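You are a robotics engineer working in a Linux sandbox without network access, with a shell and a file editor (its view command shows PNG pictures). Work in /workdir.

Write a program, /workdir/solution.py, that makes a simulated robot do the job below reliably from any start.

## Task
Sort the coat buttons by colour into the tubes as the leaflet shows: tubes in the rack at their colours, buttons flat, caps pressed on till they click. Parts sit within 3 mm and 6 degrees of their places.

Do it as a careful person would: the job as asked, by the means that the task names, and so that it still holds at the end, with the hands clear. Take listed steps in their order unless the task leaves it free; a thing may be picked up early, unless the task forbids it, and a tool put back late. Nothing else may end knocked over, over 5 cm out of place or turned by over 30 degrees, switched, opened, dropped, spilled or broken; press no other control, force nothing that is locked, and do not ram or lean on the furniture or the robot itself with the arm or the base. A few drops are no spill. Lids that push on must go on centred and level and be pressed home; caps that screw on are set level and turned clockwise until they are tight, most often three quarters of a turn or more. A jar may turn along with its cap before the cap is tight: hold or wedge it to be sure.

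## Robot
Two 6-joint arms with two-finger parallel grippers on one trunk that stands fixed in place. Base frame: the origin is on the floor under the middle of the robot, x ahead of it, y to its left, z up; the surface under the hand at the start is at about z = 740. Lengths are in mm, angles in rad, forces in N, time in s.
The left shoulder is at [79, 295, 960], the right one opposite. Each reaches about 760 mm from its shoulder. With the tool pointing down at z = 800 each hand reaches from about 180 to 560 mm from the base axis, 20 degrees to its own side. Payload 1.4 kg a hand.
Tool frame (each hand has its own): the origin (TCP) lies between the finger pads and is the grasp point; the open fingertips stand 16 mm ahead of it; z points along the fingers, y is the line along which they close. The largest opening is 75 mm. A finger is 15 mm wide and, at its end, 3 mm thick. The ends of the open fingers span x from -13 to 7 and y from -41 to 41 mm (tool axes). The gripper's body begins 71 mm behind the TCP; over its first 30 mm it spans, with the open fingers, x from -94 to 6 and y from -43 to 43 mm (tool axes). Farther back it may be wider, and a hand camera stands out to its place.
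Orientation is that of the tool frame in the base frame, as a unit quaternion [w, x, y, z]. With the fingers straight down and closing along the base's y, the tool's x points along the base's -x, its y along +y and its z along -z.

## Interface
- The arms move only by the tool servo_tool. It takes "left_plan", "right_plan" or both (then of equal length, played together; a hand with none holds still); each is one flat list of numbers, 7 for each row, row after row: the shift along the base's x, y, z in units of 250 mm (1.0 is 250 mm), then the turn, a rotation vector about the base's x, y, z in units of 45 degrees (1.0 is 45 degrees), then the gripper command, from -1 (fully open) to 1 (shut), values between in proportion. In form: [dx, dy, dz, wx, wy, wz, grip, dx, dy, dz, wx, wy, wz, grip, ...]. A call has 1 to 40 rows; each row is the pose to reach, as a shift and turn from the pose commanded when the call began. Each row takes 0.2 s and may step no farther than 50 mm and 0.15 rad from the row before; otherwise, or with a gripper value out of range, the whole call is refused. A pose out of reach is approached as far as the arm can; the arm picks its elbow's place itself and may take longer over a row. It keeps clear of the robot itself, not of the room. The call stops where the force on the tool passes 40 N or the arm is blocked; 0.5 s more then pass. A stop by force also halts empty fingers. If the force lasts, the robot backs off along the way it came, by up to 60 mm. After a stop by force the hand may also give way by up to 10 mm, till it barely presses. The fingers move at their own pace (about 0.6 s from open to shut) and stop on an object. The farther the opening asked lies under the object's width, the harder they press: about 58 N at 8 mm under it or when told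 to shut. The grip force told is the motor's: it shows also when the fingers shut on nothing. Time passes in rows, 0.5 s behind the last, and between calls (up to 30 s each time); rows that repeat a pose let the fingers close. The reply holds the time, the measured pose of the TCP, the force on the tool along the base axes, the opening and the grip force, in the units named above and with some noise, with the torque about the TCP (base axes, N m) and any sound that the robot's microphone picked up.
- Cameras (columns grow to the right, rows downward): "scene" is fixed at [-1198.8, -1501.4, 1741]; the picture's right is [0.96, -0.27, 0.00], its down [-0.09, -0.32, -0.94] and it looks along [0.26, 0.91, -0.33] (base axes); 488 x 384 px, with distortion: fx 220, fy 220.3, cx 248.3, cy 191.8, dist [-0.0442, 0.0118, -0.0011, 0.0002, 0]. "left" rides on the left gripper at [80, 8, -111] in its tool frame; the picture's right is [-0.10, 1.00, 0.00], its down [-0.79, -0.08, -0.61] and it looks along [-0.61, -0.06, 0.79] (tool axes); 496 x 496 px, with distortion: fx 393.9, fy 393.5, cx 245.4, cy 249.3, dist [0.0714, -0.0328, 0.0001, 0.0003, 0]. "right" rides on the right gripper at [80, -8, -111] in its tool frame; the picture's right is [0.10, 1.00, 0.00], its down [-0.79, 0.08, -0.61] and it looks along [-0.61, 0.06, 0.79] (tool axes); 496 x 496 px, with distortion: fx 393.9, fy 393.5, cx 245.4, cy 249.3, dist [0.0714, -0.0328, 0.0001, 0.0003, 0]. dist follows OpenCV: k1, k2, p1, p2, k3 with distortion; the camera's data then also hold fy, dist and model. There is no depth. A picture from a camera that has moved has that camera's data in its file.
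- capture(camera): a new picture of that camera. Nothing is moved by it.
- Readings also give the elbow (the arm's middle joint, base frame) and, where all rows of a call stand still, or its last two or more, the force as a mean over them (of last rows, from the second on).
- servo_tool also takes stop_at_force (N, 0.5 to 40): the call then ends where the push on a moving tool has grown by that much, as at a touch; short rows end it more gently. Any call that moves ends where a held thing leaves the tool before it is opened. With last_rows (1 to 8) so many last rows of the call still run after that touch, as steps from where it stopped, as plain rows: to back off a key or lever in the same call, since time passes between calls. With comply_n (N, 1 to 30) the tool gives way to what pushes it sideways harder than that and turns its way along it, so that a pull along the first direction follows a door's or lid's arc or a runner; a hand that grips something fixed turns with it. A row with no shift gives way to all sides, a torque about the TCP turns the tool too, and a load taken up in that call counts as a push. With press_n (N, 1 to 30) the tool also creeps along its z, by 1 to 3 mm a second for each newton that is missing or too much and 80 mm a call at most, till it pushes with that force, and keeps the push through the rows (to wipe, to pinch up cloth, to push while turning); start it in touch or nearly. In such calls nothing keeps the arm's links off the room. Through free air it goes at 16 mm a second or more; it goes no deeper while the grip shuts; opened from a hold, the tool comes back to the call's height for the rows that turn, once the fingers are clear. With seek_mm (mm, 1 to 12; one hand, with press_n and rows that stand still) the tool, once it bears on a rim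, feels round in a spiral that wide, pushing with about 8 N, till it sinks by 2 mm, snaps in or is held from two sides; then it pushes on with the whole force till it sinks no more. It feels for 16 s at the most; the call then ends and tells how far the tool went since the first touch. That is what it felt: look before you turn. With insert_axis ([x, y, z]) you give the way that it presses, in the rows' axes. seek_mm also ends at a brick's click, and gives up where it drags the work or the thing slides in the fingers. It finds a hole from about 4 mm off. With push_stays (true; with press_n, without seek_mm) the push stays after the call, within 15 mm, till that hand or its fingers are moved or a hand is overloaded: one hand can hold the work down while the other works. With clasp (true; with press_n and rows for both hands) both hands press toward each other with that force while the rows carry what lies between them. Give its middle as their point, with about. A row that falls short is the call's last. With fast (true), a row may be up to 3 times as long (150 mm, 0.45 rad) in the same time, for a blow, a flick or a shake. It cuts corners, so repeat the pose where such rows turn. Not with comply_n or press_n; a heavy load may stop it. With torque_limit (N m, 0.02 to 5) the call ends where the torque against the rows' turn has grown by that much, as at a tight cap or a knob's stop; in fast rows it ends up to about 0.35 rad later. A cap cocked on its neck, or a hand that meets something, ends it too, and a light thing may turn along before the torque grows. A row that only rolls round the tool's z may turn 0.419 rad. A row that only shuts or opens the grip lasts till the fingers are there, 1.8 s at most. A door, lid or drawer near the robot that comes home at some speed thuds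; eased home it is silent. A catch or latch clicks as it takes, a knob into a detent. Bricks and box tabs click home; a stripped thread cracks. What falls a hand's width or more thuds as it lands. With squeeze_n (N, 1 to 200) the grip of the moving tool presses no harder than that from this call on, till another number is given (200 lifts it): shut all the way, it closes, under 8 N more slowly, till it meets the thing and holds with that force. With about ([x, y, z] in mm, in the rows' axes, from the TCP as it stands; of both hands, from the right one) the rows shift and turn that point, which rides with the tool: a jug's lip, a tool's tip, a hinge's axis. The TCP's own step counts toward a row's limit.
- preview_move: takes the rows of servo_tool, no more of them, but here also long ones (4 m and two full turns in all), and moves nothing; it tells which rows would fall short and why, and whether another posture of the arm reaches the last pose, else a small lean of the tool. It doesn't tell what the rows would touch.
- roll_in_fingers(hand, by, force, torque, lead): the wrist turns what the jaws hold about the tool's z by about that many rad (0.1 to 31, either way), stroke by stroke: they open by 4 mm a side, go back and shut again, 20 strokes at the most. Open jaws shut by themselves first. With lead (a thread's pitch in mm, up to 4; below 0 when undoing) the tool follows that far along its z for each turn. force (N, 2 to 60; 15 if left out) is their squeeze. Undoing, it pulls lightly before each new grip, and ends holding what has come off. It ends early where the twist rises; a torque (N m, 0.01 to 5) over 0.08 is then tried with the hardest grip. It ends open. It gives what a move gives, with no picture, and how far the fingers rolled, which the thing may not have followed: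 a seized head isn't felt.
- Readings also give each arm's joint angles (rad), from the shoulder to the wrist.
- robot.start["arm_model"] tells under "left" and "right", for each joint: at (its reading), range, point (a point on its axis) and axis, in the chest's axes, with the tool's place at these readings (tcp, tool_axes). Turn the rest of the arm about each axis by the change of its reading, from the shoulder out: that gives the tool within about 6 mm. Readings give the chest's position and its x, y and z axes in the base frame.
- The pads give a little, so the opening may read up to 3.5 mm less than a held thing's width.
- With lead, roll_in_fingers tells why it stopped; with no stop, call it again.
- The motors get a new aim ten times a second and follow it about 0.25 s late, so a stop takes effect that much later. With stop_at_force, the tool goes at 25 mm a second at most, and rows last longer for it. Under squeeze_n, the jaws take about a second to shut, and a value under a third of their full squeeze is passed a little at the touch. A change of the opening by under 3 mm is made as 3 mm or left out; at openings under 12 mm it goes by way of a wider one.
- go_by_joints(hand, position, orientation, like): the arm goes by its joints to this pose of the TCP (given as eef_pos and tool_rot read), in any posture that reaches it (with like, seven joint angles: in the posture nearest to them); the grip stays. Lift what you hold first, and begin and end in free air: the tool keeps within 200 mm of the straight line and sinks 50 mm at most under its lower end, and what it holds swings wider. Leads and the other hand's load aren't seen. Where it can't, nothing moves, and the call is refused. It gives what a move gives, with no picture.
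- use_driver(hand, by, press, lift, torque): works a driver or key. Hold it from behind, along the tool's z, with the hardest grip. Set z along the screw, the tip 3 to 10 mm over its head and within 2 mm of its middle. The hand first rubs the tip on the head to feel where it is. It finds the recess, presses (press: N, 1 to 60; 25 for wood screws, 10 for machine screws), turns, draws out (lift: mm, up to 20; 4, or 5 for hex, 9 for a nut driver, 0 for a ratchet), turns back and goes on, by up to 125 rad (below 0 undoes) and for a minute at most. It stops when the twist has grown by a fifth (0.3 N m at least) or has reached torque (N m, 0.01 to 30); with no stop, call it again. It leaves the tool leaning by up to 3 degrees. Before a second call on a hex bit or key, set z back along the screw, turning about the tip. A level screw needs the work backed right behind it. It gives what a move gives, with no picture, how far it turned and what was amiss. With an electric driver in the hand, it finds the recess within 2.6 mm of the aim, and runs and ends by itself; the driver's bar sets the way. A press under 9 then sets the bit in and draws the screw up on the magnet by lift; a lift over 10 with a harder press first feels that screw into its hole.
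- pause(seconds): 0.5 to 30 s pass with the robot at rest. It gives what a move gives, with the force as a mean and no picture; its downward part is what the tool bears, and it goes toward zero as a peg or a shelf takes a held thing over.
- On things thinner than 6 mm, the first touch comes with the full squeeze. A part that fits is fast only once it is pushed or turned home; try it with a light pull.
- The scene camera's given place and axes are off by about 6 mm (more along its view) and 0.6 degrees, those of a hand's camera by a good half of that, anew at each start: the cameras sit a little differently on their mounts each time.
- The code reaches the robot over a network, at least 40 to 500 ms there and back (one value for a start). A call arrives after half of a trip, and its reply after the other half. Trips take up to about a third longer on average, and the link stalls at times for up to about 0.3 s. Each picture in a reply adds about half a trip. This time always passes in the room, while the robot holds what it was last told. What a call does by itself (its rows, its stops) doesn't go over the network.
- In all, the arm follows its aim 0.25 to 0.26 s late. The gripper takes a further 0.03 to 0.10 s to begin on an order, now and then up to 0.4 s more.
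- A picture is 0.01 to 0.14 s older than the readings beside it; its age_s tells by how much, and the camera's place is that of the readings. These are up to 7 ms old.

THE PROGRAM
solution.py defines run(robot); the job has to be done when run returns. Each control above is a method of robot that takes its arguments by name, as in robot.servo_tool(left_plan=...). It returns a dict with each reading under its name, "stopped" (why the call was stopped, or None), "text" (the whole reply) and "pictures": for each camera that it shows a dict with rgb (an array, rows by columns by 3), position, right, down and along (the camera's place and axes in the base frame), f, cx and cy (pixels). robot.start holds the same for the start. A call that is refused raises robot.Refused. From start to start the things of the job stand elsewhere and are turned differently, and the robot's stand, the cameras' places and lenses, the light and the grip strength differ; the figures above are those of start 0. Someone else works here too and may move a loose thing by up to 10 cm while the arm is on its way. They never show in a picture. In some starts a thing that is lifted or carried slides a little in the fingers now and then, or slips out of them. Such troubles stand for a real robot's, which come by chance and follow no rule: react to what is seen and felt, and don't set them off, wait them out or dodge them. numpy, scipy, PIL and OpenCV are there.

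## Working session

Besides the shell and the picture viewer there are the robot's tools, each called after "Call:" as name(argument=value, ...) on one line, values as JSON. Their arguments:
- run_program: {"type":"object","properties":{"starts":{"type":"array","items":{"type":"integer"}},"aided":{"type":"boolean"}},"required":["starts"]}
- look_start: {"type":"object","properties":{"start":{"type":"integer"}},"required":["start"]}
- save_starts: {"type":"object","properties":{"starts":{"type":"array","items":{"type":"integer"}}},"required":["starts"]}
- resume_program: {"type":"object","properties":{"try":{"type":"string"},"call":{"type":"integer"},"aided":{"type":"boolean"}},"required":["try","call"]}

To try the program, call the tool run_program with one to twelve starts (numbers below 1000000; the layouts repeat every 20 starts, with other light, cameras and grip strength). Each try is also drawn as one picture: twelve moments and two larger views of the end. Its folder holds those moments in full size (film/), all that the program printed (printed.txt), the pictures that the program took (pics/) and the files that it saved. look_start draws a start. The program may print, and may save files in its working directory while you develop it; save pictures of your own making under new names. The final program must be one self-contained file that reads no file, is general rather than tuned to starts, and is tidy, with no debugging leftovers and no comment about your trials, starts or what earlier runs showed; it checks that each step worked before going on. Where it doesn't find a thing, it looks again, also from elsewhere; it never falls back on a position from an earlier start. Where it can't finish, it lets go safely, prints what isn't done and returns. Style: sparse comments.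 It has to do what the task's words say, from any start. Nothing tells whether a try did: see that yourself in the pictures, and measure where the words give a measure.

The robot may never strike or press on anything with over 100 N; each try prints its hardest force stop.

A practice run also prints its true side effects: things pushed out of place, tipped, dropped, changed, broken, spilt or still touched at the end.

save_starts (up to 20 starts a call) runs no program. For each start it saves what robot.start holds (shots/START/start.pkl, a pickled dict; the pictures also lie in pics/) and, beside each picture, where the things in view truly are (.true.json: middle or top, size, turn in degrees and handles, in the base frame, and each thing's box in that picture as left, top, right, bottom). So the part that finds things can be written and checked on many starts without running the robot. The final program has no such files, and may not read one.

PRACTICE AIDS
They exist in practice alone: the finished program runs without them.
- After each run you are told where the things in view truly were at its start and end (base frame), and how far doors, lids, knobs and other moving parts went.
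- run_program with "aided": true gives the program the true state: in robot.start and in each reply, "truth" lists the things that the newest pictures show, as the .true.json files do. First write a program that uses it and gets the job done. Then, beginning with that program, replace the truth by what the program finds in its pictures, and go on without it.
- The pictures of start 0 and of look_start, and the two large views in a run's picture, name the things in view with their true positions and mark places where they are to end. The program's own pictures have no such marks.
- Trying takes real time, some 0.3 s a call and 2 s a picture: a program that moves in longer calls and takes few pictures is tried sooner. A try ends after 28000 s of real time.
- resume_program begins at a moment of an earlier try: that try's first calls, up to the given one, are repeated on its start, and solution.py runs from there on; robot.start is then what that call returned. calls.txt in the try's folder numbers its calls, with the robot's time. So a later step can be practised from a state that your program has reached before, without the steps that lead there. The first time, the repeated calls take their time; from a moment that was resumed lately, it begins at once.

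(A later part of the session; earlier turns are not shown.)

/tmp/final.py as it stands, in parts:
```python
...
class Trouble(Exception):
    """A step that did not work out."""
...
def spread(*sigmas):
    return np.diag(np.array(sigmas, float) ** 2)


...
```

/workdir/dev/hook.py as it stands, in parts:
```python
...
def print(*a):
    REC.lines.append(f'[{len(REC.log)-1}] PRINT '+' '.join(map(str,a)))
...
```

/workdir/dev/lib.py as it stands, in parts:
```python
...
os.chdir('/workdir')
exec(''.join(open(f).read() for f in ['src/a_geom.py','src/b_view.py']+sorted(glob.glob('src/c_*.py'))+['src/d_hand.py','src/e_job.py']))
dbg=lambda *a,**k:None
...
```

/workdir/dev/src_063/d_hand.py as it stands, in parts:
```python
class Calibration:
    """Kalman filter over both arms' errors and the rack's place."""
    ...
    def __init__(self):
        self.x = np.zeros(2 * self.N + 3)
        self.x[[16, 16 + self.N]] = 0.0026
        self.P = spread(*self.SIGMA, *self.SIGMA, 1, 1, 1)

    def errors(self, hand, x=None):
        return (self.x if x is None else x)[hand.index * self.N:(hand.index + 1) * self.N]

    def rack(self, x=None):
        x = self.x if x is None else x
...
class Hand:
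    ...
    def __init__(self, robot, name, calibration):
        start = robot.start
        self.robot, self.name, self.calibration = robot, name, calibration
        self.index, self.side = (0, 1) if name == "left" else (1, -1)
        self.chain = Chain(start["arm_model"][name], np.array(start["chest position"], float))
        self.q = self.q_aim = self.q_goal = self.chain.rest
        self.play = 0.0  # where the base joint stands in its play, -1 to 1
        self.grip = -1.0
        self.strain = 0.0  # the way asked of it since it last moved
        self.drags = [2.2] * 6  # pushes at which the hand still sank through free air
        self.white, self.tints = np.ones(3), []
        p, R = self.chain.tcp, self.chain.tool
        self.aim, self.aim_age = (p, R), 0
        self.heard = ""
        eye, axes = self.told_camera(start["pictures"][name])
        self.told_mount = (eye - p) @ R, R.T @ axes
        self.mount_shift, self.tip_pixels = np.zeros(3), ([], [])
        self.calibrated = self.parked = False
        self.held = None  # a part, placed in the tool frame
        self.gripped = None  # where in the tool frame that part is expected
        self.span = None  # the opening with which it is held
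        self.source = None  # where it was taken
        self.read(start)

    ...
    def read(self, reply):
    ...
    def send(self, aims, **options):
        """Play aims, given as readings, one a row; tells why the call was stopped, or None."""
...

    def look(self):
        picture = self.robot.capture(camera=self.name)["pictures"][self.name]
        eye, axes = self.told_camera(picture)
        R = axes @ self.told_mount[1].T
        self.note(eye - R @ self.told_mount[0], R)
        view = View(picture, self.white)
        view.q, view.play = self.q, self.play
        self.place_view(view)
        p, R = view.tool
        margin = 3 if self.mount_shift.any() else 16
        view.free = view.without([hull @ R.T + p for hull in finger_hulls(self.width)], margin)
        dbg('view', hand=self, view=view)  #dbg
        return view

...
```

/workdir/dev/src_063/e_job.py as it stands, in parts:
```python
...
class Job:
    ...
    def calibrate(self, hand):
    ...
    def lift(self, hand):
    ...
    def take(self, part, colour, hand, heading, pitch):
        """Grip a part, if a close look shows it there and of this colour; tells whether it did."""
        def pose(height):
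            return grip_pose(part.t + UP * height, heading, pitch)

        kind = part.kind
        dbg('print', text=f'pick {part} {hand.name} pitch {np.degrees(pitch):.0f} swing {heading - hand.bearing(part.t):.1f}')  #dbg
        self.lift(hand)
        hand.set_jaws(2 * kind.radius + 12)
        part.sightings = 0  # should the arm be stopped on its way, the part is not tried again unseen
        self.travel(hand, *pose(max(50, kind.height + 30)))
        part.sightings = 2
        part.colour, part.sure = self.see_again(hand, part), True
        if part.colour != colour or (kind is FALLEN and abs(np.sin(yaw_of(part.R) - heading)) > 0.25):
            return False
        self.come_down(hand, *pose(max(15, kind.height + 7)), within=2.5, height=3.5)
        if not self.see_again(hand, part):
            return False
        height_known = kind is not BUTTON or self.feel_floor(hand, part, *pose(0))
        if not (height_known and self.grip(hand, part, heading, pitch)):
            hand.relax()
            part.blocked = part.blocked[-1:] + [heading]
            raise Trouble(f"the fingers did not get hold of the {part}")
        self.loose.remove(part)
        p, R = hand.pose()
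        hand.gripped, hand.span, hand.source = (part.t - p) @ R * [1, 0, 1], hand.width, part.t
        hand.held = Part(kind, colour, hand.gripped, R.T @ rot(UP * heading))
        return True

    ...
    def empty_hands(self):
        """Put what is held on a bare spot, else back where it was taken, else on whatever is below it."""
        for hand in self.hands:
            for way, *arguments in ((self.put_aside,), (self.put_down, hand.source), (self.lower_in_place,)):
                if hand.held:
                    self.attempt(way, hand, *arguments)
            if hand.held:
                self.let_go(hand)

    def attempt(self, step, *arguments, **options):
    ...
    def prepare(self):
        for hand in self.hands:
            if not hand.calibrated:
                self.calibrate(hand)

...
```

```bash
cd /workdir && python3 - <<'E'
import re
p='src/d_hand.py'; s=open(p).read()
s=s.replace('''        self.x = np.zeros(2 * self.N + 3)
        self.x[[16, 16 + self.N]] = 0.0026
        self.P = spread(*self.SIGMA, *self.SIGMA, 1, 1, 1)
''','''        self.x = np.zeros(2 * self.N + 3)
        self.x[[16, 16 + self.N]] = 0.0026
        self.P = spread(*self.SIGMA, *self.SIGMA, 1, 1, 1)

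    def forget_arm(self, hand):
        fresh, own = Calibration(), slice(hand.index * self.N, (hand.index + 1) * self.N)
        self.x[own], self.P[own], self.P[:, own] = fresh.x[own], fresh.P[own], fresh.P[:, own]
''')
s=s.replace('''        self.calibrated = self.parked = False
''','''        self.calibrated = self.parked = False
        self.misses = 0  # grips in a row that got hold of nothing
''')
s=s.replace('''    def look(self):
        picture =''','''    def look(self):
        if not self.calibrated:  # the arm swings on after a move, which the readings don't show
            self.send([self.aim] * 8)
        picture =''')
open(p,'w').write(s)
p='src/e_job.py'; s=open(p).read()
s=s.replace('''            part.blocked = part.blocked[-1:] + [heading]
            raise Trouble(f"the fingers did not get hold of the {part}")
        self.loose.remove(part)
''','''            hand.misses += 1
            part.blocked = part.blocked[-1:] + [heading]
            raise Trouble(f"the fingers did not get hold of the {part}")
        hand.misses = 0
        self.loose.remove(part)
''')
s=s.replace('''        for hand in self.hands:
            if not hand.calibrated:
                self.calibrate(hand)

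    def take_step(self, step, colour):
        self.empty_hands()
''','''        """Calibrate the arms; one that keeps missing its grips is calibrated anew."""
        for hand in self.hands:
            if hand.misses >= 3:
                self.lift(hand)
                self.calibration.forget_arm(hand)
                hand.calibrated, hand.misses = False, 0
            if not hand.calibrated:
                self.calibrate(hand)

    def take_step(self, step, colour):
        self.empty_hands()
        self.prepare()
''')
open(p,'w').write(s)
E
diff -r src dev/src_063; python3 dev/final.py dev/final_067.py; python3 -m py_compile dev/final_067.py; ls -ld --time-style=full-iso runs/063* runs/059* runs/064* runs/065* runs/066* | awk '{print $7,$9}'; cat dev/visits.py; ls runs/063_start544
```

```text
diff -r src/d_hand.py dev/src_063/d_hand.py
15,18d14
<     def forget_arm(self, hand):
<         fresh, own = Calibration(), slice(hand.index * self.N, (hand.index + 1) * self.N)
<         self.x[own], self.P[own], self.P[:, own] = fresh.x[own], fresh.P[own], fresh.P[:, own]
< 
96d91
<         self.misses = 0  # grips in a row that got hold of nothing
295,296d289
<         if not self.calibrated:  # the arm swings on after a move, which the readings don't show
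<             self.send([self.aim] * 8)
diff -r src/e_job.py dev/src_063/e_job.py
475d474
<             hand.misses += 1
478d476
<         hand.misses = 0
906d903
<         """Calibrate the arms; one that keeps missing its grips is calibrated anew."""
908,911d904
<             if hand.misses >= 3:
<                 self.lift(hand)
<                 self.calibration.forget_arm(hand)
<                 hand.calibrated, hand.misses = False, 0
917d909
<         self.prepare()
once: ['__str__']
attrs never read: set()
lines 1860 long []
21:57:48.446795512 runs/059_start530
21:51:53.674782545 runs/059_start531
22:01:29.478803591 runs/059_start532
21:55:19.318790062 runs/059_start533
21:50:04.742778564 runs/059_start534
21:48:58.354776138 runs/059_start535
21:53:05.751722996 runs/059_start536
21:56:54.370793536 runs/059_start537
21:56:39.366792987 runs/059_start538
21:51:59.722782766 runs/059_start539
23:50:16.663042154 runs/063_start540
23:41:23.131022654 runs/063_start541
23:46:35.563034073 runs/063_start542
23:44:12.579028847 runs/063_start543
23:57:54.431058885 runs/063_start544
23:44:12.595028848 runs/063_start545
23:46:19.343033480 runs/063_start546
23:38:23.683016095 runs/063_start547
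23:41:31.751022969 runs/063_start548
23:40:45.571021281 runs/063_start549
00:01:27.675066679 runs/065_start544
00:02:55.767069899 runs/066_start544
exec(open('dev/lib.py').read())
import json
RACKS={0:(520,23,-86),1:(380,105,67),2:(507,105,-24),3:(326,-89,161),4:(430,-36,-120),5:(437,3,-81),6:(380,-101,-27),7:(359,63,49),8:(345,8,170),9:(411,-43,168)}
for s in range(10,20):
    T=[t for f in glob.glob(f'shots/{s}/pics/*.true.json') for t in (lambda j:j if isinstance(j,list) else j.get('things',[]))(json.load(open(f))) if t['name']=='tube rack']
    if T: RACKS[s]=(*T[0].get('centre',T[0].get('middle'))[:2],T[0].get('yaw',T[0].get('turn')))
rows=[];S=int(sys.argv[2])
for d in [d for d in sorted(glob.glob(f'runs/{sys.argv[1]}_start*')) if len(sys.argv)<4 or d[-3:] in sys.argv[3:]]:
    x,y,a=RACKS[int(d.split('start')[-1])%20]; holes={c:np.array([x,y,775.])+rot(UP*np.radians(a))@h for c,h in HOLES.items()}
    seq=[]
    for f in sorted(glob.glob(d+'/pics/*t.json'),key=lambda f:int(os.path.basename(f).split('_')[0])):
        j=json.load(open(f)); p,R=Hand.told_camera(j); ray=R@[0,-0.17,1]; tip=p+ray/norm(ray)*147
        c=min(holes,key=lambda c:norm((holes[c]-tip)[:2])); c=c if norm((holes[c]-tip)[:2])<33 and tip[2]<870 else None
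        if seq and seq[-1][0]==c: seq[-1]=(c,f,j,seq[-1][3]+1)
        else: seq.append((c,f,j,1))
    ims=[]
    for c,f,j,n in seq:
        if c and n>1:
            v=View(dict(j,rgb=cv2.imread(f[:-4]+'png')[...,::-1]),np.ones(3)); v.p,v.R=Hand.told_camera(j)
            im=cv2.resize(crop(v,holes[c],80,1),(S,S),interpolation=cv2.INTER_AREA); cv2.putText(im,c[:2] if ims else d[-3:],(1,10),0,.4,(255,0,0),1); ims.append(im)
    print(d[-3:],len(ims),end='; '); N=1600//S
    rows+=ims+[np.zeros((S,S,3),np.uint8)]*(-len(ims)%N)
sheet(rows,N)
calls.txt
film
film.png
pics
printed.txt
solution.pyls: cannot access 'runs/064*': No such file or directory
```

```bash
cd /workdir && timeout 100 python3 dev/visits.py 063 76
```

```text
540 19; 541 19; 542 20; 543 19; 544 20; 545 19; 546 21; 547 20; 548 19; 549 20; 
```

View /workdir/dev/m0.png

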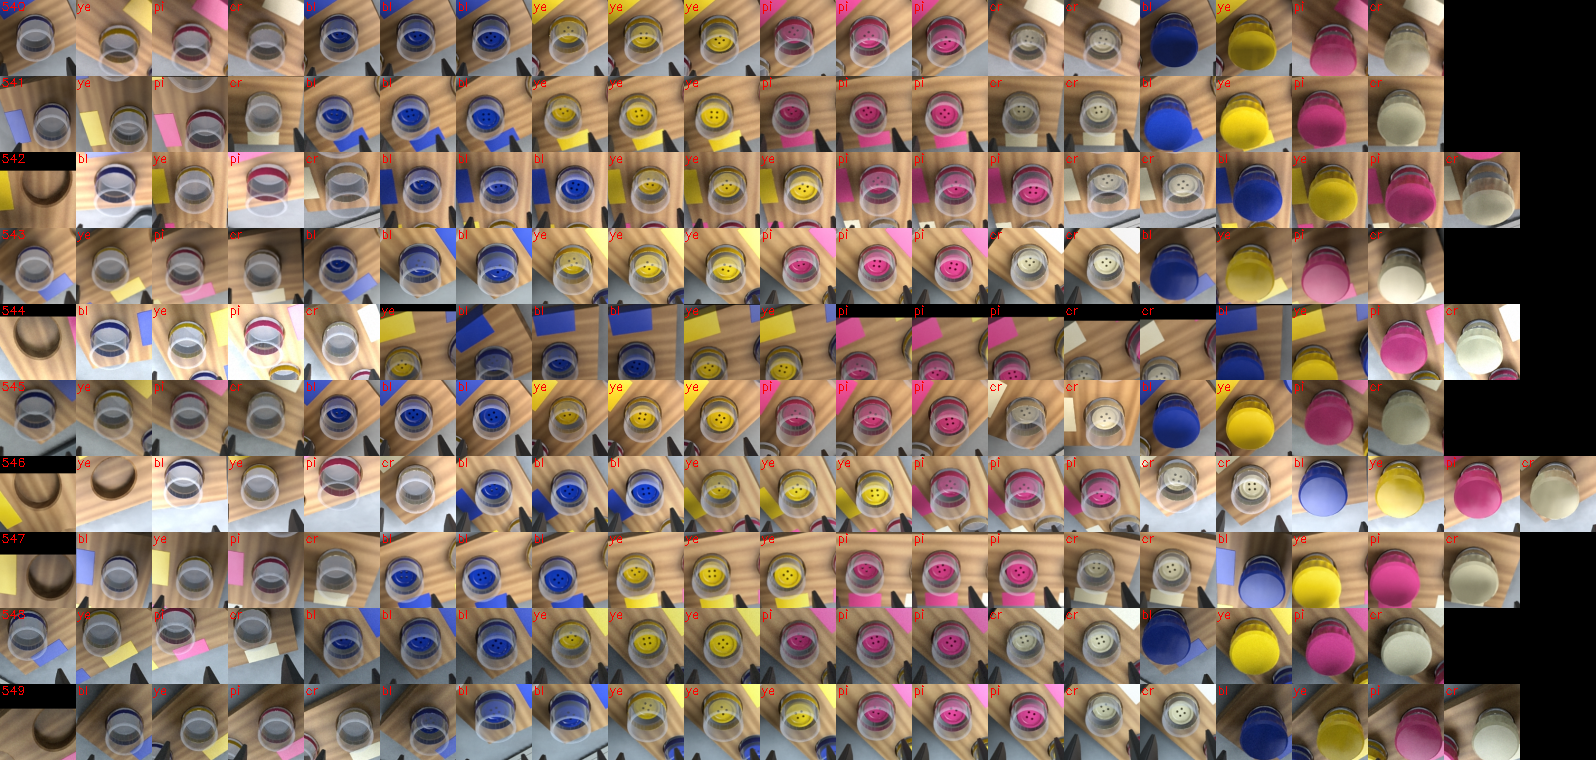

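```bash
cd /workdir && cp dev/final_067.py solution.py && cp -r src dev/src_067
```

```text
(no output)
```

Call:
run_program(starts=[544,550,551,552,553,554,555,556,557,558,559], aided=false)

```text
start 544: the program ran to its end; ended at 1324 s after 1154 calls; force stops 0; side effects: none; picture: runs/067_start544/film.png
truly, at the start (base frame, mm): tube rack middle [430.0, -36.0, 752.0], turned -120.0 degrees; blue-banded tube middle [555.0, -299.0, 763.0], turned -96.0 degrees; coat button middle [326.0, 304.0, 747.0], turned -29.0 degrees; coat button middle [420.0, 261.0, 747.0], turned -80.0 degrees; coat button middle [283.0, 188.0, 747.0], turned -81.0 degrees; yellow-banded tube middle [411.0, -285.0, 763.0], turned -96.0 degrees; coat button middle [445.0, 322.0, 747.0], turned -37.0 degrees; coat button middle [305.0, 246.0, 747.0], turned -42.0 degrees; coat button middle [401.0, 201.0, 747.0], turned -1.0 degrees; coat button middle [273.0, 299.0, 747.0], turned -27.0 degrees; coat button middle [361.0, 255.0, 747.0], turned -37.0 degrees; coat button middle [453.0, 209.0, 747.0], turned -39.0 degrees; cream-banded tube middle [483.0, -292.0, 763.0], turned -96.0 degrees; coat button middle [388.0, 314.0, 747.0], turned -61.0 degrees; coat button middle [342.0, 192.0, 747.0], turned -83.0 degrees; tube cap middle [476.0, -362.0, 751.0], turned -96.0 degrees
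truly, at the end (base frame, mm): tube rack middle [430.0, -36.0, 752.0], turned -120.0 degrees; blue-banded tube middle [483.0, 47.0, 771.0], turned -58.0 degrees; coat button middle [483.0, 46.0, 765.0], turned -64.0 degrees; yellow-banded tube middle [451.0, -10.0, 771.0], turned -64.0 degrees; coat button middle [451.0, -10.0, 759.0], turned -71.0 degrees; pink-banded tube middle [418.0, -68.0, 771.0], turned -64.0 degrees; coat button middle [418.0, -67.0, 771.0], turned -13.0 degrees; coat button middle [419.0, -69.0, 759.0], turned -87.0 degrees; coat button middle [419.0, -68.0, 765.0], turned -74.0 degrees; cream-banded tube middle [386.0, -125.0, 771.0], turned -69.0 degrees; coat button middle [386.0, -125.0, 759.0], turned -118.0 degrees; coat button middle [385.0, -125.0, 765.0], turned -143.0 degrees; tube cap middle [483.0, 47.0, 788.0], turned -48.0 degrees; tube cap middle [451.0, -10.0, 788.0], turned -52.0 degrees; coat button tray middle [363.0, 254.0, 746.0], turned -84.0 degrees; leaflet middle [695.0, 19.0, 873.0], turned -90.0 degrees
Done.

start 550: the program ran to its end; ended at 1574 s after 1421 calls; force stops 0; side effects: none; picture: runs/067_start550/film.png
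truly, at the start (base frame, mm): tube rack middle [539.0, 46.0, 752.0], turned -73.0 degrees; coat button middle [455.0, 370.0, 747.0], turned -32.0 degrees; coat button middle [546.0, 323.0, 747.0], turned -83.0 degrees; coat button middle [405.0, 257.0, 747.0], turned -83.0 degrees; yellow-banded tube middle [444.0, -205.0, 763.0], turned -81.0 degrees; coat button middle [431.0, 313.0, 747.0], turned -45.0 degrees; coat button middle [524.0, 263.0, 747.0], turned -4.0 degrees; coat button middle [401.0, 368.0, 747.0], turned -30.0 degrees; coat button middle [487.0, 319.0, 747.0], turned -40.0 degrees; coat button middle [577.0, 268.0, 747.0], turned -42.0 degrees; coat button middle [465.0, 257.0, 747.0], turned -86.0 degrees; tube cap middle [526.0, -264.0, 751.0], turned -81.0 degrees; tube cap middle [668.0, -243.0, 751.0], turned -81.0 degrees; tube cap middle [454.0, -275.0, 751.0], turned -81.0 degrees; tube cap middle [597.0, -253.0, 751.0], turned -81.0 degrees; coat button tray middle [489.0, 318.0, 746.0], turned -87.0 degrees
truly, at the end (base frame, mm): tube rack middle [539.0, 46.0, 752.0], turned -73.0 degrees; yellow-banded tube middle [535.0, 79.0, 771.0], turned -26.0 degrees; pink-banded tube middle [555.0, 16.0, 771.0], turned -56.0 degrees; coat button middle [555.0, 17.0, 771.0], turned -72.0 degrees; coat button middle [556.0, 17.0, 765.0], turned -73.0 degrees; coat button middle [556.0, 15.0, 759.0], turned -55.0 degrees; cream-banded tube middle [575.0, -47.0, 771.0], turned -65.0 degrees; coat button middle [576.0, -46.0, 765.0], turned -143.0 degrees; coat button middle [574.0, -46.0, 759.0], turned -141.0 degrees; tube cap middle [535.0, 79.0, 788.0], turned -46.0 degrees; tube cap middle [555.0, 16.0, 788.0], turned -50.0 degrees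; tube cap middle [575.0, -47.0, 788.0], turned -58.0 degrees; coat button tray middle [492.0, 316.0, 746.0], turned -87.0 degrees
Done.

start 551: the program ran to its end; ended at 1133 s after 1124 calls; force stops 0; side effects: none; picture: runs/067_start551/film.png
truly, at the start (base frame, mm): tube rack middle [418.0, -94.0, 752.0], turned 21.0 degrees; blue-banded tube middle [443.0, -288.0, 763.0], turned -100.0 degrees; coat button middle [399.0, 173.0, 747.0], turned -34.0 degrees; coat button middle [489.0, 122.0, 747.0], turned -85.0 degrees; coat button middle [345.0, 62.0, 747.0], turned -86.0 degrees; yellow-banded tube middle [301.0, -263.0, 763.0], turned -100.0 degrees; coat button middle [519.0, 180.0, 747.0], turned -43.0 degrees; coat button middle [373.0, 117.0, 747.0], turned -47.0 degrees; coat button middle [464.0, 63.0, 747.0], turned -6.0 degrees; pink-banded tube middle [514.0, -300.0, 763.0], turned -100.0 degrees; coat button middle [345.0, 173.0, 747.0], turned -32.0 degrees; coat button middle [430.0, 121.0, 747.0], turned -43.0 degrees; coat button middle [517.0, 67.0, 747.0], turned -44.0 degrees; cream-banded tube middle [372.0, -275.0, 763.0], turned -100.0 degrees; coat button middle [461.0, 177.0, 747.0], turned -67.0 degrees; coat button middle [405.0, 60.0, 747.0], turned -88.0 degrees
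truly, at the end (base frame, mm): tube rack middle [417.0, -94.0, 752.0], turned 21.0 degrees; pink-banded tube middle [446.0, -77.0, 771.0], turned -67.0 degrees; coat button middle [445.0, -77.0, 759.0], turned -54.0 degrees; coat button middle [446.0, -78.0, 771.0], turned -61.0 degrees; coat button middle [447.0, -78.0, 765.0], turned -64.0 degrees; cream-banded tube middle [507.0, -52.0, 771.0], turned -79.0 degrees; coat button middle [506.0, -53.0, 759.0], turned -106.0 degrees; tube cap middle [385.0, -101.0, 788.0], turned -57.0 degrees; coat button tray middle [434.0, 119.0, 746.0], turned -89.0 degrees; tube tray middle [401.0, -317.0, 746.0], turned -100.0 degrees
Done.

start 552: the program ran to its end; ended at 1707 s after 1289 calls; force stops 0; side effects: none; picture: runs/067_start552/film.png
truly, at the start (base frame, mm): tube rack middle [469.0, -7.0, 752.0], turned 167.0 degrees; blue-banded tube middle [457.0, -265.0, 763.0], turned -88.0 degrees; coat button middle [405.0, 265.0, 747.0], turned -40.0 degrees; coat button middle [489.0, 205.0, 747.0], turned -91.0 degrees; yellow-banded tube middle [313.0, -270.0, 763.0], turned -88.0 degrees; coat button middle [458.0, 149.0, 747.0], turned -12.0 degrees; pink-banded tube middle [529.0, -263.0, 763.0], turned -88.0 degrees; coat button middle [351.0, 271.0, 747.0], turned -38.0 degrees; coat button middle [430.0, 210.0, 747.0], turned -49.0 degrees; coat button middle [511.0, 147.0, 747.0], turned -50.0 degrees; cream-banded tube middle [385.0, -268.0, 763.0], turned -88.0 degrees; coat button middle [467.0, 263.0, 747.0], turned -73.0 degrees; coat button middle [399.0, 152.0, 747.0], turned -94.0 degrees; tube cap middle [387.0, -339.0, 751.0], turned -88.0 degrees; tube cap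 middle [531.0, -334.0, 751.0], turned -88.0 degrees; tube cap middle [459.0, -336.0, 751.0], turned -88.0 degrees
truly, at the end (base frame, mm): tube rack middle [469.0, -7.0, 752.0], turned 167.0 degrees; pink-banded tube middle [436.0, -5.0, 771.0], turned -57.0 degrees; coat button middle [436.0, -5.0, 765.0], turned -97.0 degrees; coat button middle [435.0, -5.0, 759.0], turned -73.0 degrees; coat button middle [435.0, -5.0, 771.0], turned -73.0 degrees; cream-banded tube middle [371.0, 9.0, 771.0], turned -48.0 degrees; coat button middle [370.0, 8.0, 759.0], turned -109.0 degrees; coat button middle [370.0, 9.0, 765.0], turned -111.0 degrees; tube cap middle [565.0, -34.0, 788.0], turned -52.0 degrees; tube cap middle [371.0, 9.0, 788.0], turned -34.0 degrees; coat button tray middle [432.0, 209.0, 746.0], turned -95.0 degrees; tube tray middle [422.0, -303.0, 746.0], turned -88.0 degrees
Trouble: the fingers did not get hold of the pink button
Done.

start 553: the program ran to its end; ended at 1516 s after 1257 calls; force stops 0; side effects: none; picture: runs/067_start553/film.png
truly, at the start (base frame, mm): tube rack middle [445.0, -32.0, 752.0], turned 139.0 degrees; blue-banded tube middle [450.0, -328.0, 763.0], turned -115.0 degrees; coat button middle [372.0, 297.0, 747.0], turned -49.0 degrees; coat button middle [446.0, 224.0, 747.0], turned -100.0 degrees; coat button middle [292.0, 203.0, 747.0], turned -101.0 degrees; yellow-banded tube middle [319.0, -267.0, 763.0], turned -115.0 degrees; coat button middle [490.0, 273.0, 747.0], turned -58.0 degrees; coat button middle [332.0, 249.0, 747.0], turned -62.0 degrees; coat button middle [407.0, 174.0, 747.0], turned -21.0 degrees; pink-banded tube middle [515.0, -358.0, 763.0], turned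 -115.0 degrees; coat button middle [320.0, 311.0, 747.0], turned -47.0 degrees; coat button middle [388.0, 238.0, 747.0], turned -58.0 degrees; coat button middle [459.0, 164.0, 747.0], turned -59.0 degrees; cream-banded tube middle [385.0, -297.0, 763.0], turned -115.0 degrees; coat button middle [433.0, 285.0, 747.0], turned -82.0 degrees; coat button middle [349.0, 186.0, 747.0], turned -103.0 degrees
truly, at the end (base frame, mm): tube rack middle [445.0, -33.0, 752.0], turned 139.0 degrees; blue-banded tube middle [515.0, -102.0, 771.0], turned -87.0 degrees; coat button middle [516.0, -101.0, 771.0], turned -144.0 degrees; yellow-banded tube middle [466.0, -59.0, 771.0], turned -89.0 degrees; coat button middle [466.0, -61.0, 765.0], turned -90.0 degrees; coat button middle [467.0, -60.0, 771.0], turned -60.0 degrees; pink-banded tube middle [416.0, -15.0, 771.0], turned -69.0 degrees; coat button middle [414.0, -16.0, 759.0], turned -91.0 degrees; coat button middle [416.0, -17.0, 765.0], turned -91.0 degrees; cream-banded tube middle [367.0, 28.0, 771.0], turned -69.0 degrees; coat button middle [367.0, 28.0, 759.0], turned -124.0 degrees; tube cap middle [515.0, -102.0, 788.0], turned -79.0 degrees; tube cap middle [466.0, -59.0, 788.0], turned -69.0 degrees; tube cap middle [416.0, -15.0, 788.0], turned -86.0 degrees; tube cap middle [367.0, 28.0, 788.0], turned -53.0 degrees; coat button tray middle [392.0, 237.0, 746.0], turned -104.0 degrees
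Done.

start 554: the program ran to its end; ended at 1208 s after 1135 calls; force stops 0; side effects: none; picture: runs/067_start554/film.png
truly, at the start (base frame, mm): tube rack middle [402.0, 24.0, 752.0], turned -78.0 degrees; blue-banded tube middle [360.0, -221.0, 763.0], turned -84.0 degrees; coat button middle [297.0, 365.0, 747.0], turned -40.0 degrees; coat button middle [380.0, 305.0, 747.0], turned -91.0 degrees; coat button middle [417.0, 359.0, 747.0], turned -49.0 degrees; coat button middle [350.0, 249.0, 747.0], turned -12.0 degrees; pink-banded tube middle [432.0, -214.0, 763.0], turned -84.0 degrees; coat button middle [322.0, 309.0, 747.0], turned -49.0 degrees; coat button middle [403.0, 247.0, 747.0], turned -50.0 degrees; cream-banded tube middle [288.0, -228.0, 763.0], turned -84.0 degrees; coat button middle [359.0, 362.0, 747.0], turned -73.0 degrees; coat button middle [291.0, 252.0, 747.0], turned -94.0 degrees; tube cap middle [295.0, -299.0, 751.0], turned -84.0 degrees; tube cap middle [439.0, -285.0, 751.0], turned -84.0 degrees; tube cap middle [224.0, -306.0, 751.0], turned -84.0 degrees; tube cap middle [367.0, -292.0, 751.0], turned -84.0 degrees
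truly, at the end (base frame, mm): tube rack middle [401.0, 24.0, 752.0], turned -78.0 degrees; yellow-banded tube middle [401.0, 57.0, 771.0], turned -34.0 degrees; coat button middle [401.0, 57.0, 759.0], turned -145.0 degrees; pink-banded tube middle [414.0, -8.0, 771.0], turned -58.0 degrees; coat button middle [414.0, -8.0, 765.0], turned -152.0 degrees; coat button middle [414.0, -7.0, 759.0], turned -94.0 degrees; coat button middle [416.0, -8.0, 771.0], turned -84.0 degrees; cream-banded tube middle [427.0, -72.0, 771.0], turned -69.0 degrees; coat button middle [427.0, -72.0, 759.0], turned -126.0 degrees; coat button middle [426.0, -72.0, 765.0], turned -90.0 degrees; tube cap middle [387.0, 122.0, 788.0], turned -82.0 degrees; tube cap middle [401.0, 57.0, 788.0], turned -39.0 degrees; coat button tray middle [323.0, 308.0, 746.0], turned -95.0 degrees; tube tray middle [328.0, -261.0, 746.0], turned -84.0 degrees; leaflet middle [631.0, 60.0, 873.0], turned -89.0 degrees
Done.

start 555: the program ran to its end; ended at 1553 s after 1125 calls; force stops 0; side effects: none; picture: runs/067_start555/film.png
truly, at the start (base frame, mm): tube rack middle [406.0, 55.0, 752.0], turned 7.0 degrees; blue-banded tube middle [440.0, -117.0, 763.0], turned -84.0 degrees; coat button middle [394.0, 419.0, 747.0], turned -33.0 degrees; coat button middle [484.0, 369.0, 747.0], turned -84.0 degrees; coat button middle [342.0, 307.0, 747.0], turned -85.0 degrees; yellow-banded tube middle [297.0, -133.0, 763.0], turned -84.0 degrees; coat button middle [513.0, 428.0, 747.0], turned -42.0 degrees; coat button middle [368.0, 362.0, 747.0], turned -46.0 degrees; coat button middle [460.0, 310.0, 747.0], turned -5.0 degrees; pink-banded tube middle [512.0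, -109.0, 763.0], turned -84.0 degrees; coat button middle [340.0, 418.0, 747.0], turned -31.0 degrees; coat button middle [425.0, 367.0, 747.0], turned -42.0 degrees; coat button middle [513.0, 315.0, 747.0], turned -43.0 degrees; cream-banded tube middle [368.0, -125.0, 763.0], turned -84.0 degrees; coat button middle [456.0, 424.0, 747.0], turned -66.0 degrees; coat button middle [401.0, 306.0, 747.0], turned -87.0 degrees
truly, at the end (base frame, mm): tube rack middle [405.0, 55.0, 752.0], turned 7.0 degrees; cream-banded tube middle [502.0, 74.0, 771.0], turned -57.0 degrees; coat button middle [501.0, 75.0, 765.0], turned -111.0 degrees; tube cap middle [437.0, 66.0, 788.0], turned -78.0 degrees; tube cap middle [502.0, 74.0, 788.0], turned -60.0 degrees; coat button tray middle [428.0, 366.0, 746.0], turned -88.0 degrees; tube tray middle [408.0, -157.0, 746.0], turned -84.0 degrees; leaflet middle [698.0, 31.0, 873.0], turned -90.0 degrees
Done.

start 556: the program ran to its end; ended at 1230 s after 1168 calls; force stops 0; side effects: none; picture: runs/067_start556/film.png
truly, at the start (base frame, mm): tube rack middle [408.0, 93.0, 752.0], turned -89.0 degrees; blue-banded tube middle [418.0, -136.0, 763.0], turned -86.0 degrees; coat button middle [341.0, 439.0, 747.0], turned -37.0 degrees; coat button middle [427.0, 383.0, 747.0], turned -88.0 degrees; coat button middle [280.0, 331.0, 747.0], turned -89.0 degrees; yellow-banded tube middle [274.0, -145.0, 763.0], turned -86.0 degrees; coat button middle [460.0, 439.0, 747.0], turned -46.0 degrees; coat button middle [311.0, 384.0, 747.0], turned -50.0 degrees; coat button middle [399.0, 325.0, 747.0], turned -10.0 degrees; pink-banded tube middle [490.0, -131.0, 763.0], turned -86.0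 degrees; coat button middle [287.0, 442.0, 747.0], turned -36.0 degrees; coat button middle [368.0, 385.0, 747.0], turned -46.0 degrees; coat button middle [452.0, 326.0, 747.0], turned -48.0 degrees; cream-banded tube middle [346.0, -140.0, 763.0], turned -86.0 degrees; coat button middle [403.0, 439.0, 747.0], turned -70.0 degrees; coat button middle [340.0, 326.0, 747.0], turned -91.0 degrees
truly, at the end (base frame, mm): tube rack middle [408.0, 93.0, 752.0], turned -89.0 degrees; pink-banded tube middle [415.0, 60.0, 771.0], turned -62.0 degrees; coat button middle [414.0, 59.0, 759.0], turned -84.0 degrees; cream-banded tube middle [416.0, -6.0, 771.0], turned -79.0 degrees; coat button middle [417.0, -6.0, 765.0], turned -146.0 degrees; coat button middle [417.0, -6.0, 759.0], turned -138.0 degrees; tube cap middle [413.0, 126.0, 788.0], turned -49.0 degrees; tube cap middle [415.0, 60.0, 788.0], turned -96.0 degrees; tube cap middle [416.0, -6.0, 788.0], turned -61.0 degrees; coat button tray middle [369.0, 383.0, 746.0], turned -92.0 degrees; leaflet middle [647.0, 153.0, 873.0], turned -90.0 degrees; tube tray middle [384.0, -174.0, 746.0], turned -86.0 degrees
Done.

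start 557: the program ran to its end; ended at 1272 s after 1254 calls; force stops 0; side effects: none; picture: runs/067_start557/film.png
truly, at the start (base frame, mm): tube rack middle [509.0, 59.0, 752.0], turned 107.0 degrees; coat button middle [406.0, 387.0, 747.0], turned -32.0 degrees; coat button middle [497.0, 339.0, 747.0], turned -83.0 degrees; coat button middle [356.0, 274.0, 747.0], turned -84.0 degrees; yellow-banded tube middle [429.0, -172.0, 763.0], turned -93.0 degrees; coat button middle [382.0, 330.0, 747.0], turned -45.0 degrees; coat button middle [475.0, 280.0, 747.0], turned -4.0 degrees; coat button middle [352.0, 385.0, 747.0], turned -30.0 degrees; coat button middle [438.0, 336.0, 747.0], turned -41.0 degrees; coat button middle [528.0, 285.0, 747.0], turned -42.0 degrees; cream-banded tube middle [501.0, -176.0, 763.0], turned -93.0 degrees; coat button middle [468.0, 393.0, 747.0], turned -65.0 degrees; coat button middle [416.0, 274.0, 747.0], turned -86.0 degrees; tube cap middle [498.0, -246.0, 751.0], turned -93.0 degrees; tube cap middle [642.0, -254.0, 751.0], turned -93.0 degrees; tube cap middle [426.0, -243.0, 751.0], turned -93.0 degrees
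truly, at the end (base frame, mm): tube rack middle [509.0, 59.0, 752.0], turned 107.0 degrees; blue-banded tube middle [532.0, -38.0, 771.0], turned -75.0 degrees; coat button middle [532.0, -37.0, 759.0], turned -53.0 degrees; coat button middle [532.0, -38.0, 771.0], turned -108.0 degrees; yellow-banded tube middle [513.0, 25.0, 771.0], turned -75.0 degrees; coat button middle [513.0, 25.0, 771.0], turned -85.0 degrees; coat button middle [514.0, 25.0, 759.0], turned -77.0 degrees; coat button middle [514.0, 24.0, 765.0], turned -33.0 degrees; pink-banded tube middle [493.0, 88.0, 771.0], turned -60.0 degrees; coat button middle [493.0, 88.0, 771.0], turned -73.0 degrees; coat button middle [493.0, 87.0, 765.0], turned -77.0 degrees; coat button middle [494.0, 88.0, 759.0], turned -67.0 degrees; cream-banded tube middle [474.0, 152.0, 771.0], turned -22.0 degrees; coat button middle [473.0, 151.0, 765.0], turned -75.0 degrees; tube cap middle [532.0, -38.0, 788.0], turned -70.0 degrees; tube cap middle [513.0, 25.0, 788.0], turned -61.0 degrees
Trouble: the fingers did not get hold of the blue button
Done.

start 558: the program ran to its end; ended at 1356 s after 1265 calls; force stops 0; side effects: none; picture: runs/067_start558/film.png
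truly, at the start (base frame, mm): tube rack middle [485.0, -85.0, 752.0], turned -139.0 degrees; blue-banded tube middle [497.0, -357.0, 763.0], turned -112.0 degrees; coat button middle [426.0, 220.0, 747.0], turned -38.0 degrees; coat button middle [511.0, 162.0, 747.0], turned -89.0 degrees; yellow-banded tube middle [364.0, -303.0, 763.0], turned -112.0 degrees; coat button middle [395.0, 165.0, 747.0], turned -51.0 degrees; coat button middle [482.0, 105.0, 747.0], turned -11.0 degrees; pink-banded tube middle [564.0, -384.0, 763.0], turned -112.0 degrees; coat button middle [372.0, 224.0, 747.0], turned -37.0 degrees; coat button middle [452.0, 165.0, 747.0], turned -47.0 degrees; coat button middle [535.0, 104.0, 747.0], turned -49.0 degrees; cream-banded tube middle [430.0, -330.0, 763.0], turned -112.0 degrees; coat button middle [488.0, 219.0, 747.0], turned -71.0 degrees; coat button middle [423.0, 106.0, 747.0], turned -92.0 degrees; tube cap middle [404.0, -396.0, 751.0], turned -112.0 degrees; tube cap middle [537.0, -450.0, 751.0], turned -112.0 degrees
truly, at the end (base frame, mm): tube rack middle [485.0, -85.0, 752.0], turned -139.0 degrees; pink-banded tube middle [464.0, -112.0, 771.0], turned -77.0 degrees; coat button middle [463.0, -111.0, 759.0], turned -68.0 degrees; coat button middle [465.0, -111.0, 765.0], turned -70.0 degrees; coat button middle [464.0, -111.0, 771.0], turned -80.0 degrees; cream-banded tube middle [414.0, -154.0, 771.0], turned -83.0 degrees; coat button middle [415.0, -154.0, 759.0], turned -136.0 degrees; tube cap middle [564.0, -25.0, 788.0], turned -67.0 degrees; tube cap middle [513.0, -68.0, 788.0], turned -67.0 degrees; tube cap middle [464.0, -112.0, 788.0], turned -71.0 degrees; tube cap middle [414.0, -154.0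, 788.0], turned -71.0 degrees; coat button tray middle [462.0, 160.0, 746.0], turned -93.0 degrees; tube tray middle [450.0, -377.0, 746.0], turned -112.0 degrees
Done.

start 559: the program ran to its end; ended at 1487 s after 1148 calls; force stops 0; side effects: none; picture: runs/067_start559/film.png
truly, at the start (base frame, mm): tube rack middle [459.0, -75.0, 752.0], turned -95.0 degrees; blue-banded tube middle [447.0, -343.0, 763.0], turned -106.0 degrees; coat button middle [356.0, 250.0, 747.0], turned -36.0 degrees; coat button middle [443.0, 196.0, 747.0], turned -87.0 degrees; coat button middle [298.0, 141.0, 747.0], turned -88.0 degrees; yellow-banded tube middle [308.0, -302.0, 763.0], turned -106.0 degrees; coat button middle [476.0, 253.0, 747.0], turned -45.0 degrees; coat button middle [327.0, 194.0, 747.0], turned -49.0 degrees; coat button middle [417.0, 138.0, 747.0], turned -8.0 degrees; pink-banded tube middle [516.0, -363.0, 763.0], turned -106.0 degrees; coat button middle [302.0, 252.0, 747.0], turned -34.0 degrees; coat button middle [384.0, 196.0, 747.0], turned -45.0 degrees; coat button middle [470.0, 139.0, 747.0], turned -46.0 degrees; cream-banded tube middle [377.0, -322.0, 763.0], turned -106.0 degrees; coat button middle [418.0, 252.0, 747.0], turned -69.0 degrees; coat button middle [357.0, 137.0, 747.0], turned -90.0 degrees
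truly, at the end (base frame, mm): tube rack middle [459.0, -75.0, 752.0], turned -95.0 degrees; blue-banded tube middle [473.0, 23.0, 771.0], turned -60.0 degrees; coat button middle [473.0, 25.0, 759.0], turned -82.0 degrees; yellow-banded tube middle [468.0, -43.0, 771.0], turned -72.0 degrees; coat button middle [468.0, -42.0, 759.0], turned -76.0 degrees; coat button middle [469.0, -42.0, 765.0], turned -68.0 degrees; coat button middle [468.0, -42.0, 771.0], turned -31.0 degrees; pink-banded tube middle [462.0, -109.0, 771.0], turned -72.0 degrees; coat button middle [462.0, -108.0, 765.0], turned -40.0 degrees; coat button middle [461.0, -109.0, 759.0], turned -70.0 degrees; coat button middle [463.0, -110.0, 771.0], turned -72.0 degrees; cream-banded tube middle [456.0, -174.0, 771.0], turned -84.0 degrees; coat button middle [456.0, -174.0, 759.0], turned -153.0 degrees; coat button middle [456.0, -175.0, 765.0], turned -124.0 degrees; tube cap middle [473.0, 23.0, 788.0], turned -50.0 degrees; tube cap middle [462.0, -109.0, 788.0], turned -62.0 degrees
Done.
```

```bash
cd /workdir && timeout 100 python3 dev/visits.py 067 76; echo; cmp solution.py runs/067_start559/solution.py && echo same; grep -n "dbg\|open(\|pickle\|truth" solution.py; grep -n "^import\|^from" solution.py; grep -n "#" solution.py | cut -c1-170
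```

```text
544 21; 550 19; 551 20; 552 20; 553 21; 554 20; 555 20; 556 20; 557 20; 558 19; 559 20; 
same
6:from collections import Counter
7:from itertools import islice
9:import cv2
10:import numpy as np
11:from scipy.spatial.transform import Rotation
14:COLOURS = ("blue", "yellow", "pink", "cream")  # the leaflet's order, also along the rack
19:CARRY_Z = 835.0  # aimed at this height, a load clears capped tubes though the arm sags
20:STAND_X, STAND_Z = 172.0, 852.0  # front edge of the beam that carries the arms
26:TIP = np.array([6.0, 0.0, 16.0])  # the fingertips' corner on the camera's side, tool frame
376:        self.tilt = tilt  # how far off level it may be put in its place
463:        self.base = t[2]  # the height of what it is taken to stand on
464:        self.sure = False  # from afar, yellow and cream look alike
466:        self.blocked = []  # headings in which the fingers did not get down to it
629:    # joint zeros, joint gains, sag, base play, tool shift, camera turn, stand tilt and height
697:    SLACK = np.array([1.6, 6, 5, 4, 2.4, 2.8]) / 1000  # a joint moves only once its aim leads by more
698:    STIFFNESS = np.array([80, 80, 80, 10, 10, 10]) * 1000.0  # N mm / rad
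708:        self.play = 0.0  # where the base joint stands in its play, -1 to 1
710:        self.strain = 0.0  # the way asked of it since it last moved
711:        self.drags = [2.2] * 6  # pushes at which the hand still sank through free air
720:        self.misses = 0  # grips in a row that got hold of nothing
721:        self.held = None  # a part, placed in the tool frame
722:        self.gripped = None  # where in the tool frame that part is expected
723:        self.span = None  # the opening with which it is held
724:        self.source = None  # where it was taken
916:        if not self.calibrated:  # the arm swings on after a move, which the readings don't show
970:    # x, y to the hand's own side, z, heading and pitch of the poses from which the table is looked over
976:    BACK, FORWARD = -0.28, 0.74  # pitches between which a lying tube is tipped past its balance
983:        self.in_rack = {}  # colour: how many buttons its tube holds
988:    # The rack
1075:    # Moving about
1098:            if part.kind is not BUTTON:  # the fingers may have caught it by its rim where it landed
1177:    # Loose parts
1263:    # Taking a part
1360:        # Fingers that shut too high ride over the button, so further tries go lower.
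1363:        # Under the touch the arm gives a little more than it reads.
1401:        part.sightings = 0  # should the arm be stopped on its way, the part is not tried again unseen
1446:    # Setting a part down
1517:                swings = swings[3:] + swings[:3]  # glare differs with the heading
1525:        # Leaning fingers that come to rest on a tube's rim slide ahead on it.
1560:        if hand.span < 2 * BUTTON.height:  # a button held on its edge would stay so: push it over
1585:    # A tube that has fallen over
1632:    # The steps
1659:        again = (self.put_tube, colour) in self.failures  # a tube that was lost may have fallen into its hole
1739:        attempts = (1, 2) if (self.put_cap, colour) in self.failures else ()  # a lost cap may have landed there
```

View /workdir/dev/m0.png

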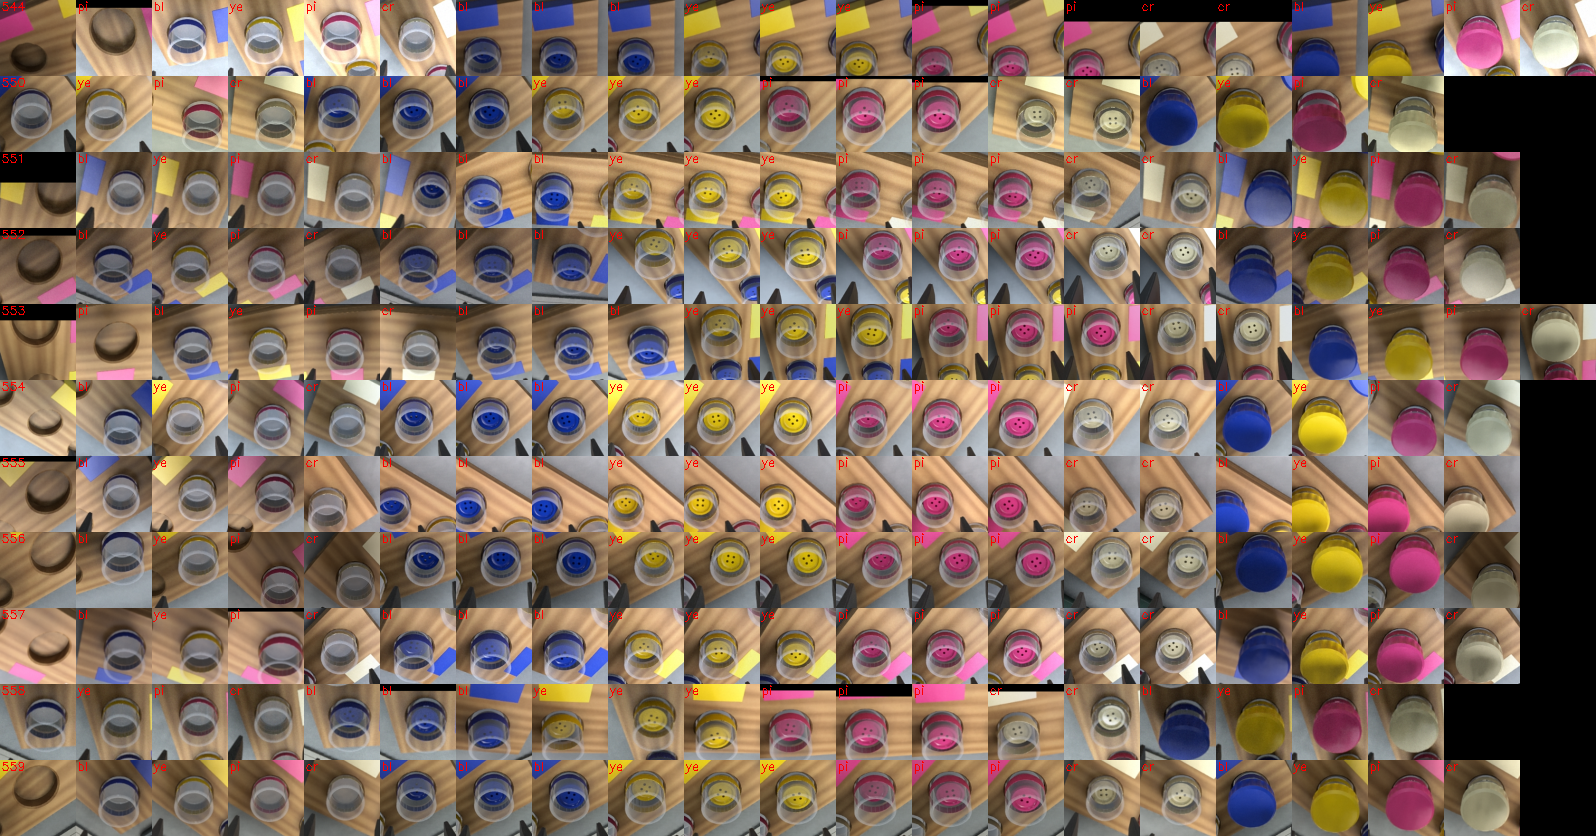

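```bash
cd /workdir && for d in runs/067_start*; do echo $d $(grep -c -i "snap" $d/calls.txt) $(cat $d/printed.txt | tr '\n' '|'); done; python3 - <<'E'
import cv2,glob,numpy as np
im=cv2.imread('runs/067_start550/film.png'); print(im.shape); print(sorted(glob.glob('runs/067_start550/film/*')))
E
```

```text
runs/067_start544 0 Done.|
runs/067_start550 0 Done.|
runs/067_start551 0 Done.|
runs/067_start552 0 Trouble: the fingers did not get hold of the pink button|Done.|
runs/067_start553 0 Done.|
runs/067_start554 0 Done.|
runs/067_start555 0 Done.|
runs/067_start556 0 Done.|
runs/067_start557 0 Trouble: the fingers did not get hold of the blue button|Done.|
runs/067_start558 0 Done.|
runs/067_start559 0 Done.|
(1000, 1280, 3)
['runs/067_start550/film/00_0s.png', 'runs/067_start550/film/01_51s.png', 'runs/067_start550/film/02_101s.png', 'runs/067_start550/film/03_149s.png', 'runs/067_start550/film/04_243s.png', 'runs/067_start550/film/05_380s.png', 'runs/067_start550/film/06_580s.png', 'runs/067_start550/film/07_755s.png', 'runs/067_start550/film/08_932s.png', 'runs/067_start550/film/09_1088s.png', 'runs/067_start550/film/10_1345s.png', 'runs/067_start550/film/11_1574s.png']
```

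```bash
cd /workdir && python3 - <<'E'
import cv2,glob,numpy as np
ims=[]
for d in sorted(glob.glob('runs/067_start*')):
    im=cv2.imread(d+'/film.png')[520:]; im=cv2.resize(im,(900,338),interpolation=cv2.INTER_AREA)
    cv2.putText(im,d[-3:],(5,330),0,.8,(0,0,255),2); ims.append(im)
ims.append(np.zeros_like(ims[0]))
for k,n in ((0,'m1'),(6,'m2')):
    cv2.imwrite(f'dev/{n}.png',np.vstack([np.hstack(ims[k+i:k+i+2]) for i in (0,2,4)]))
E
```

```text
(no output)
```

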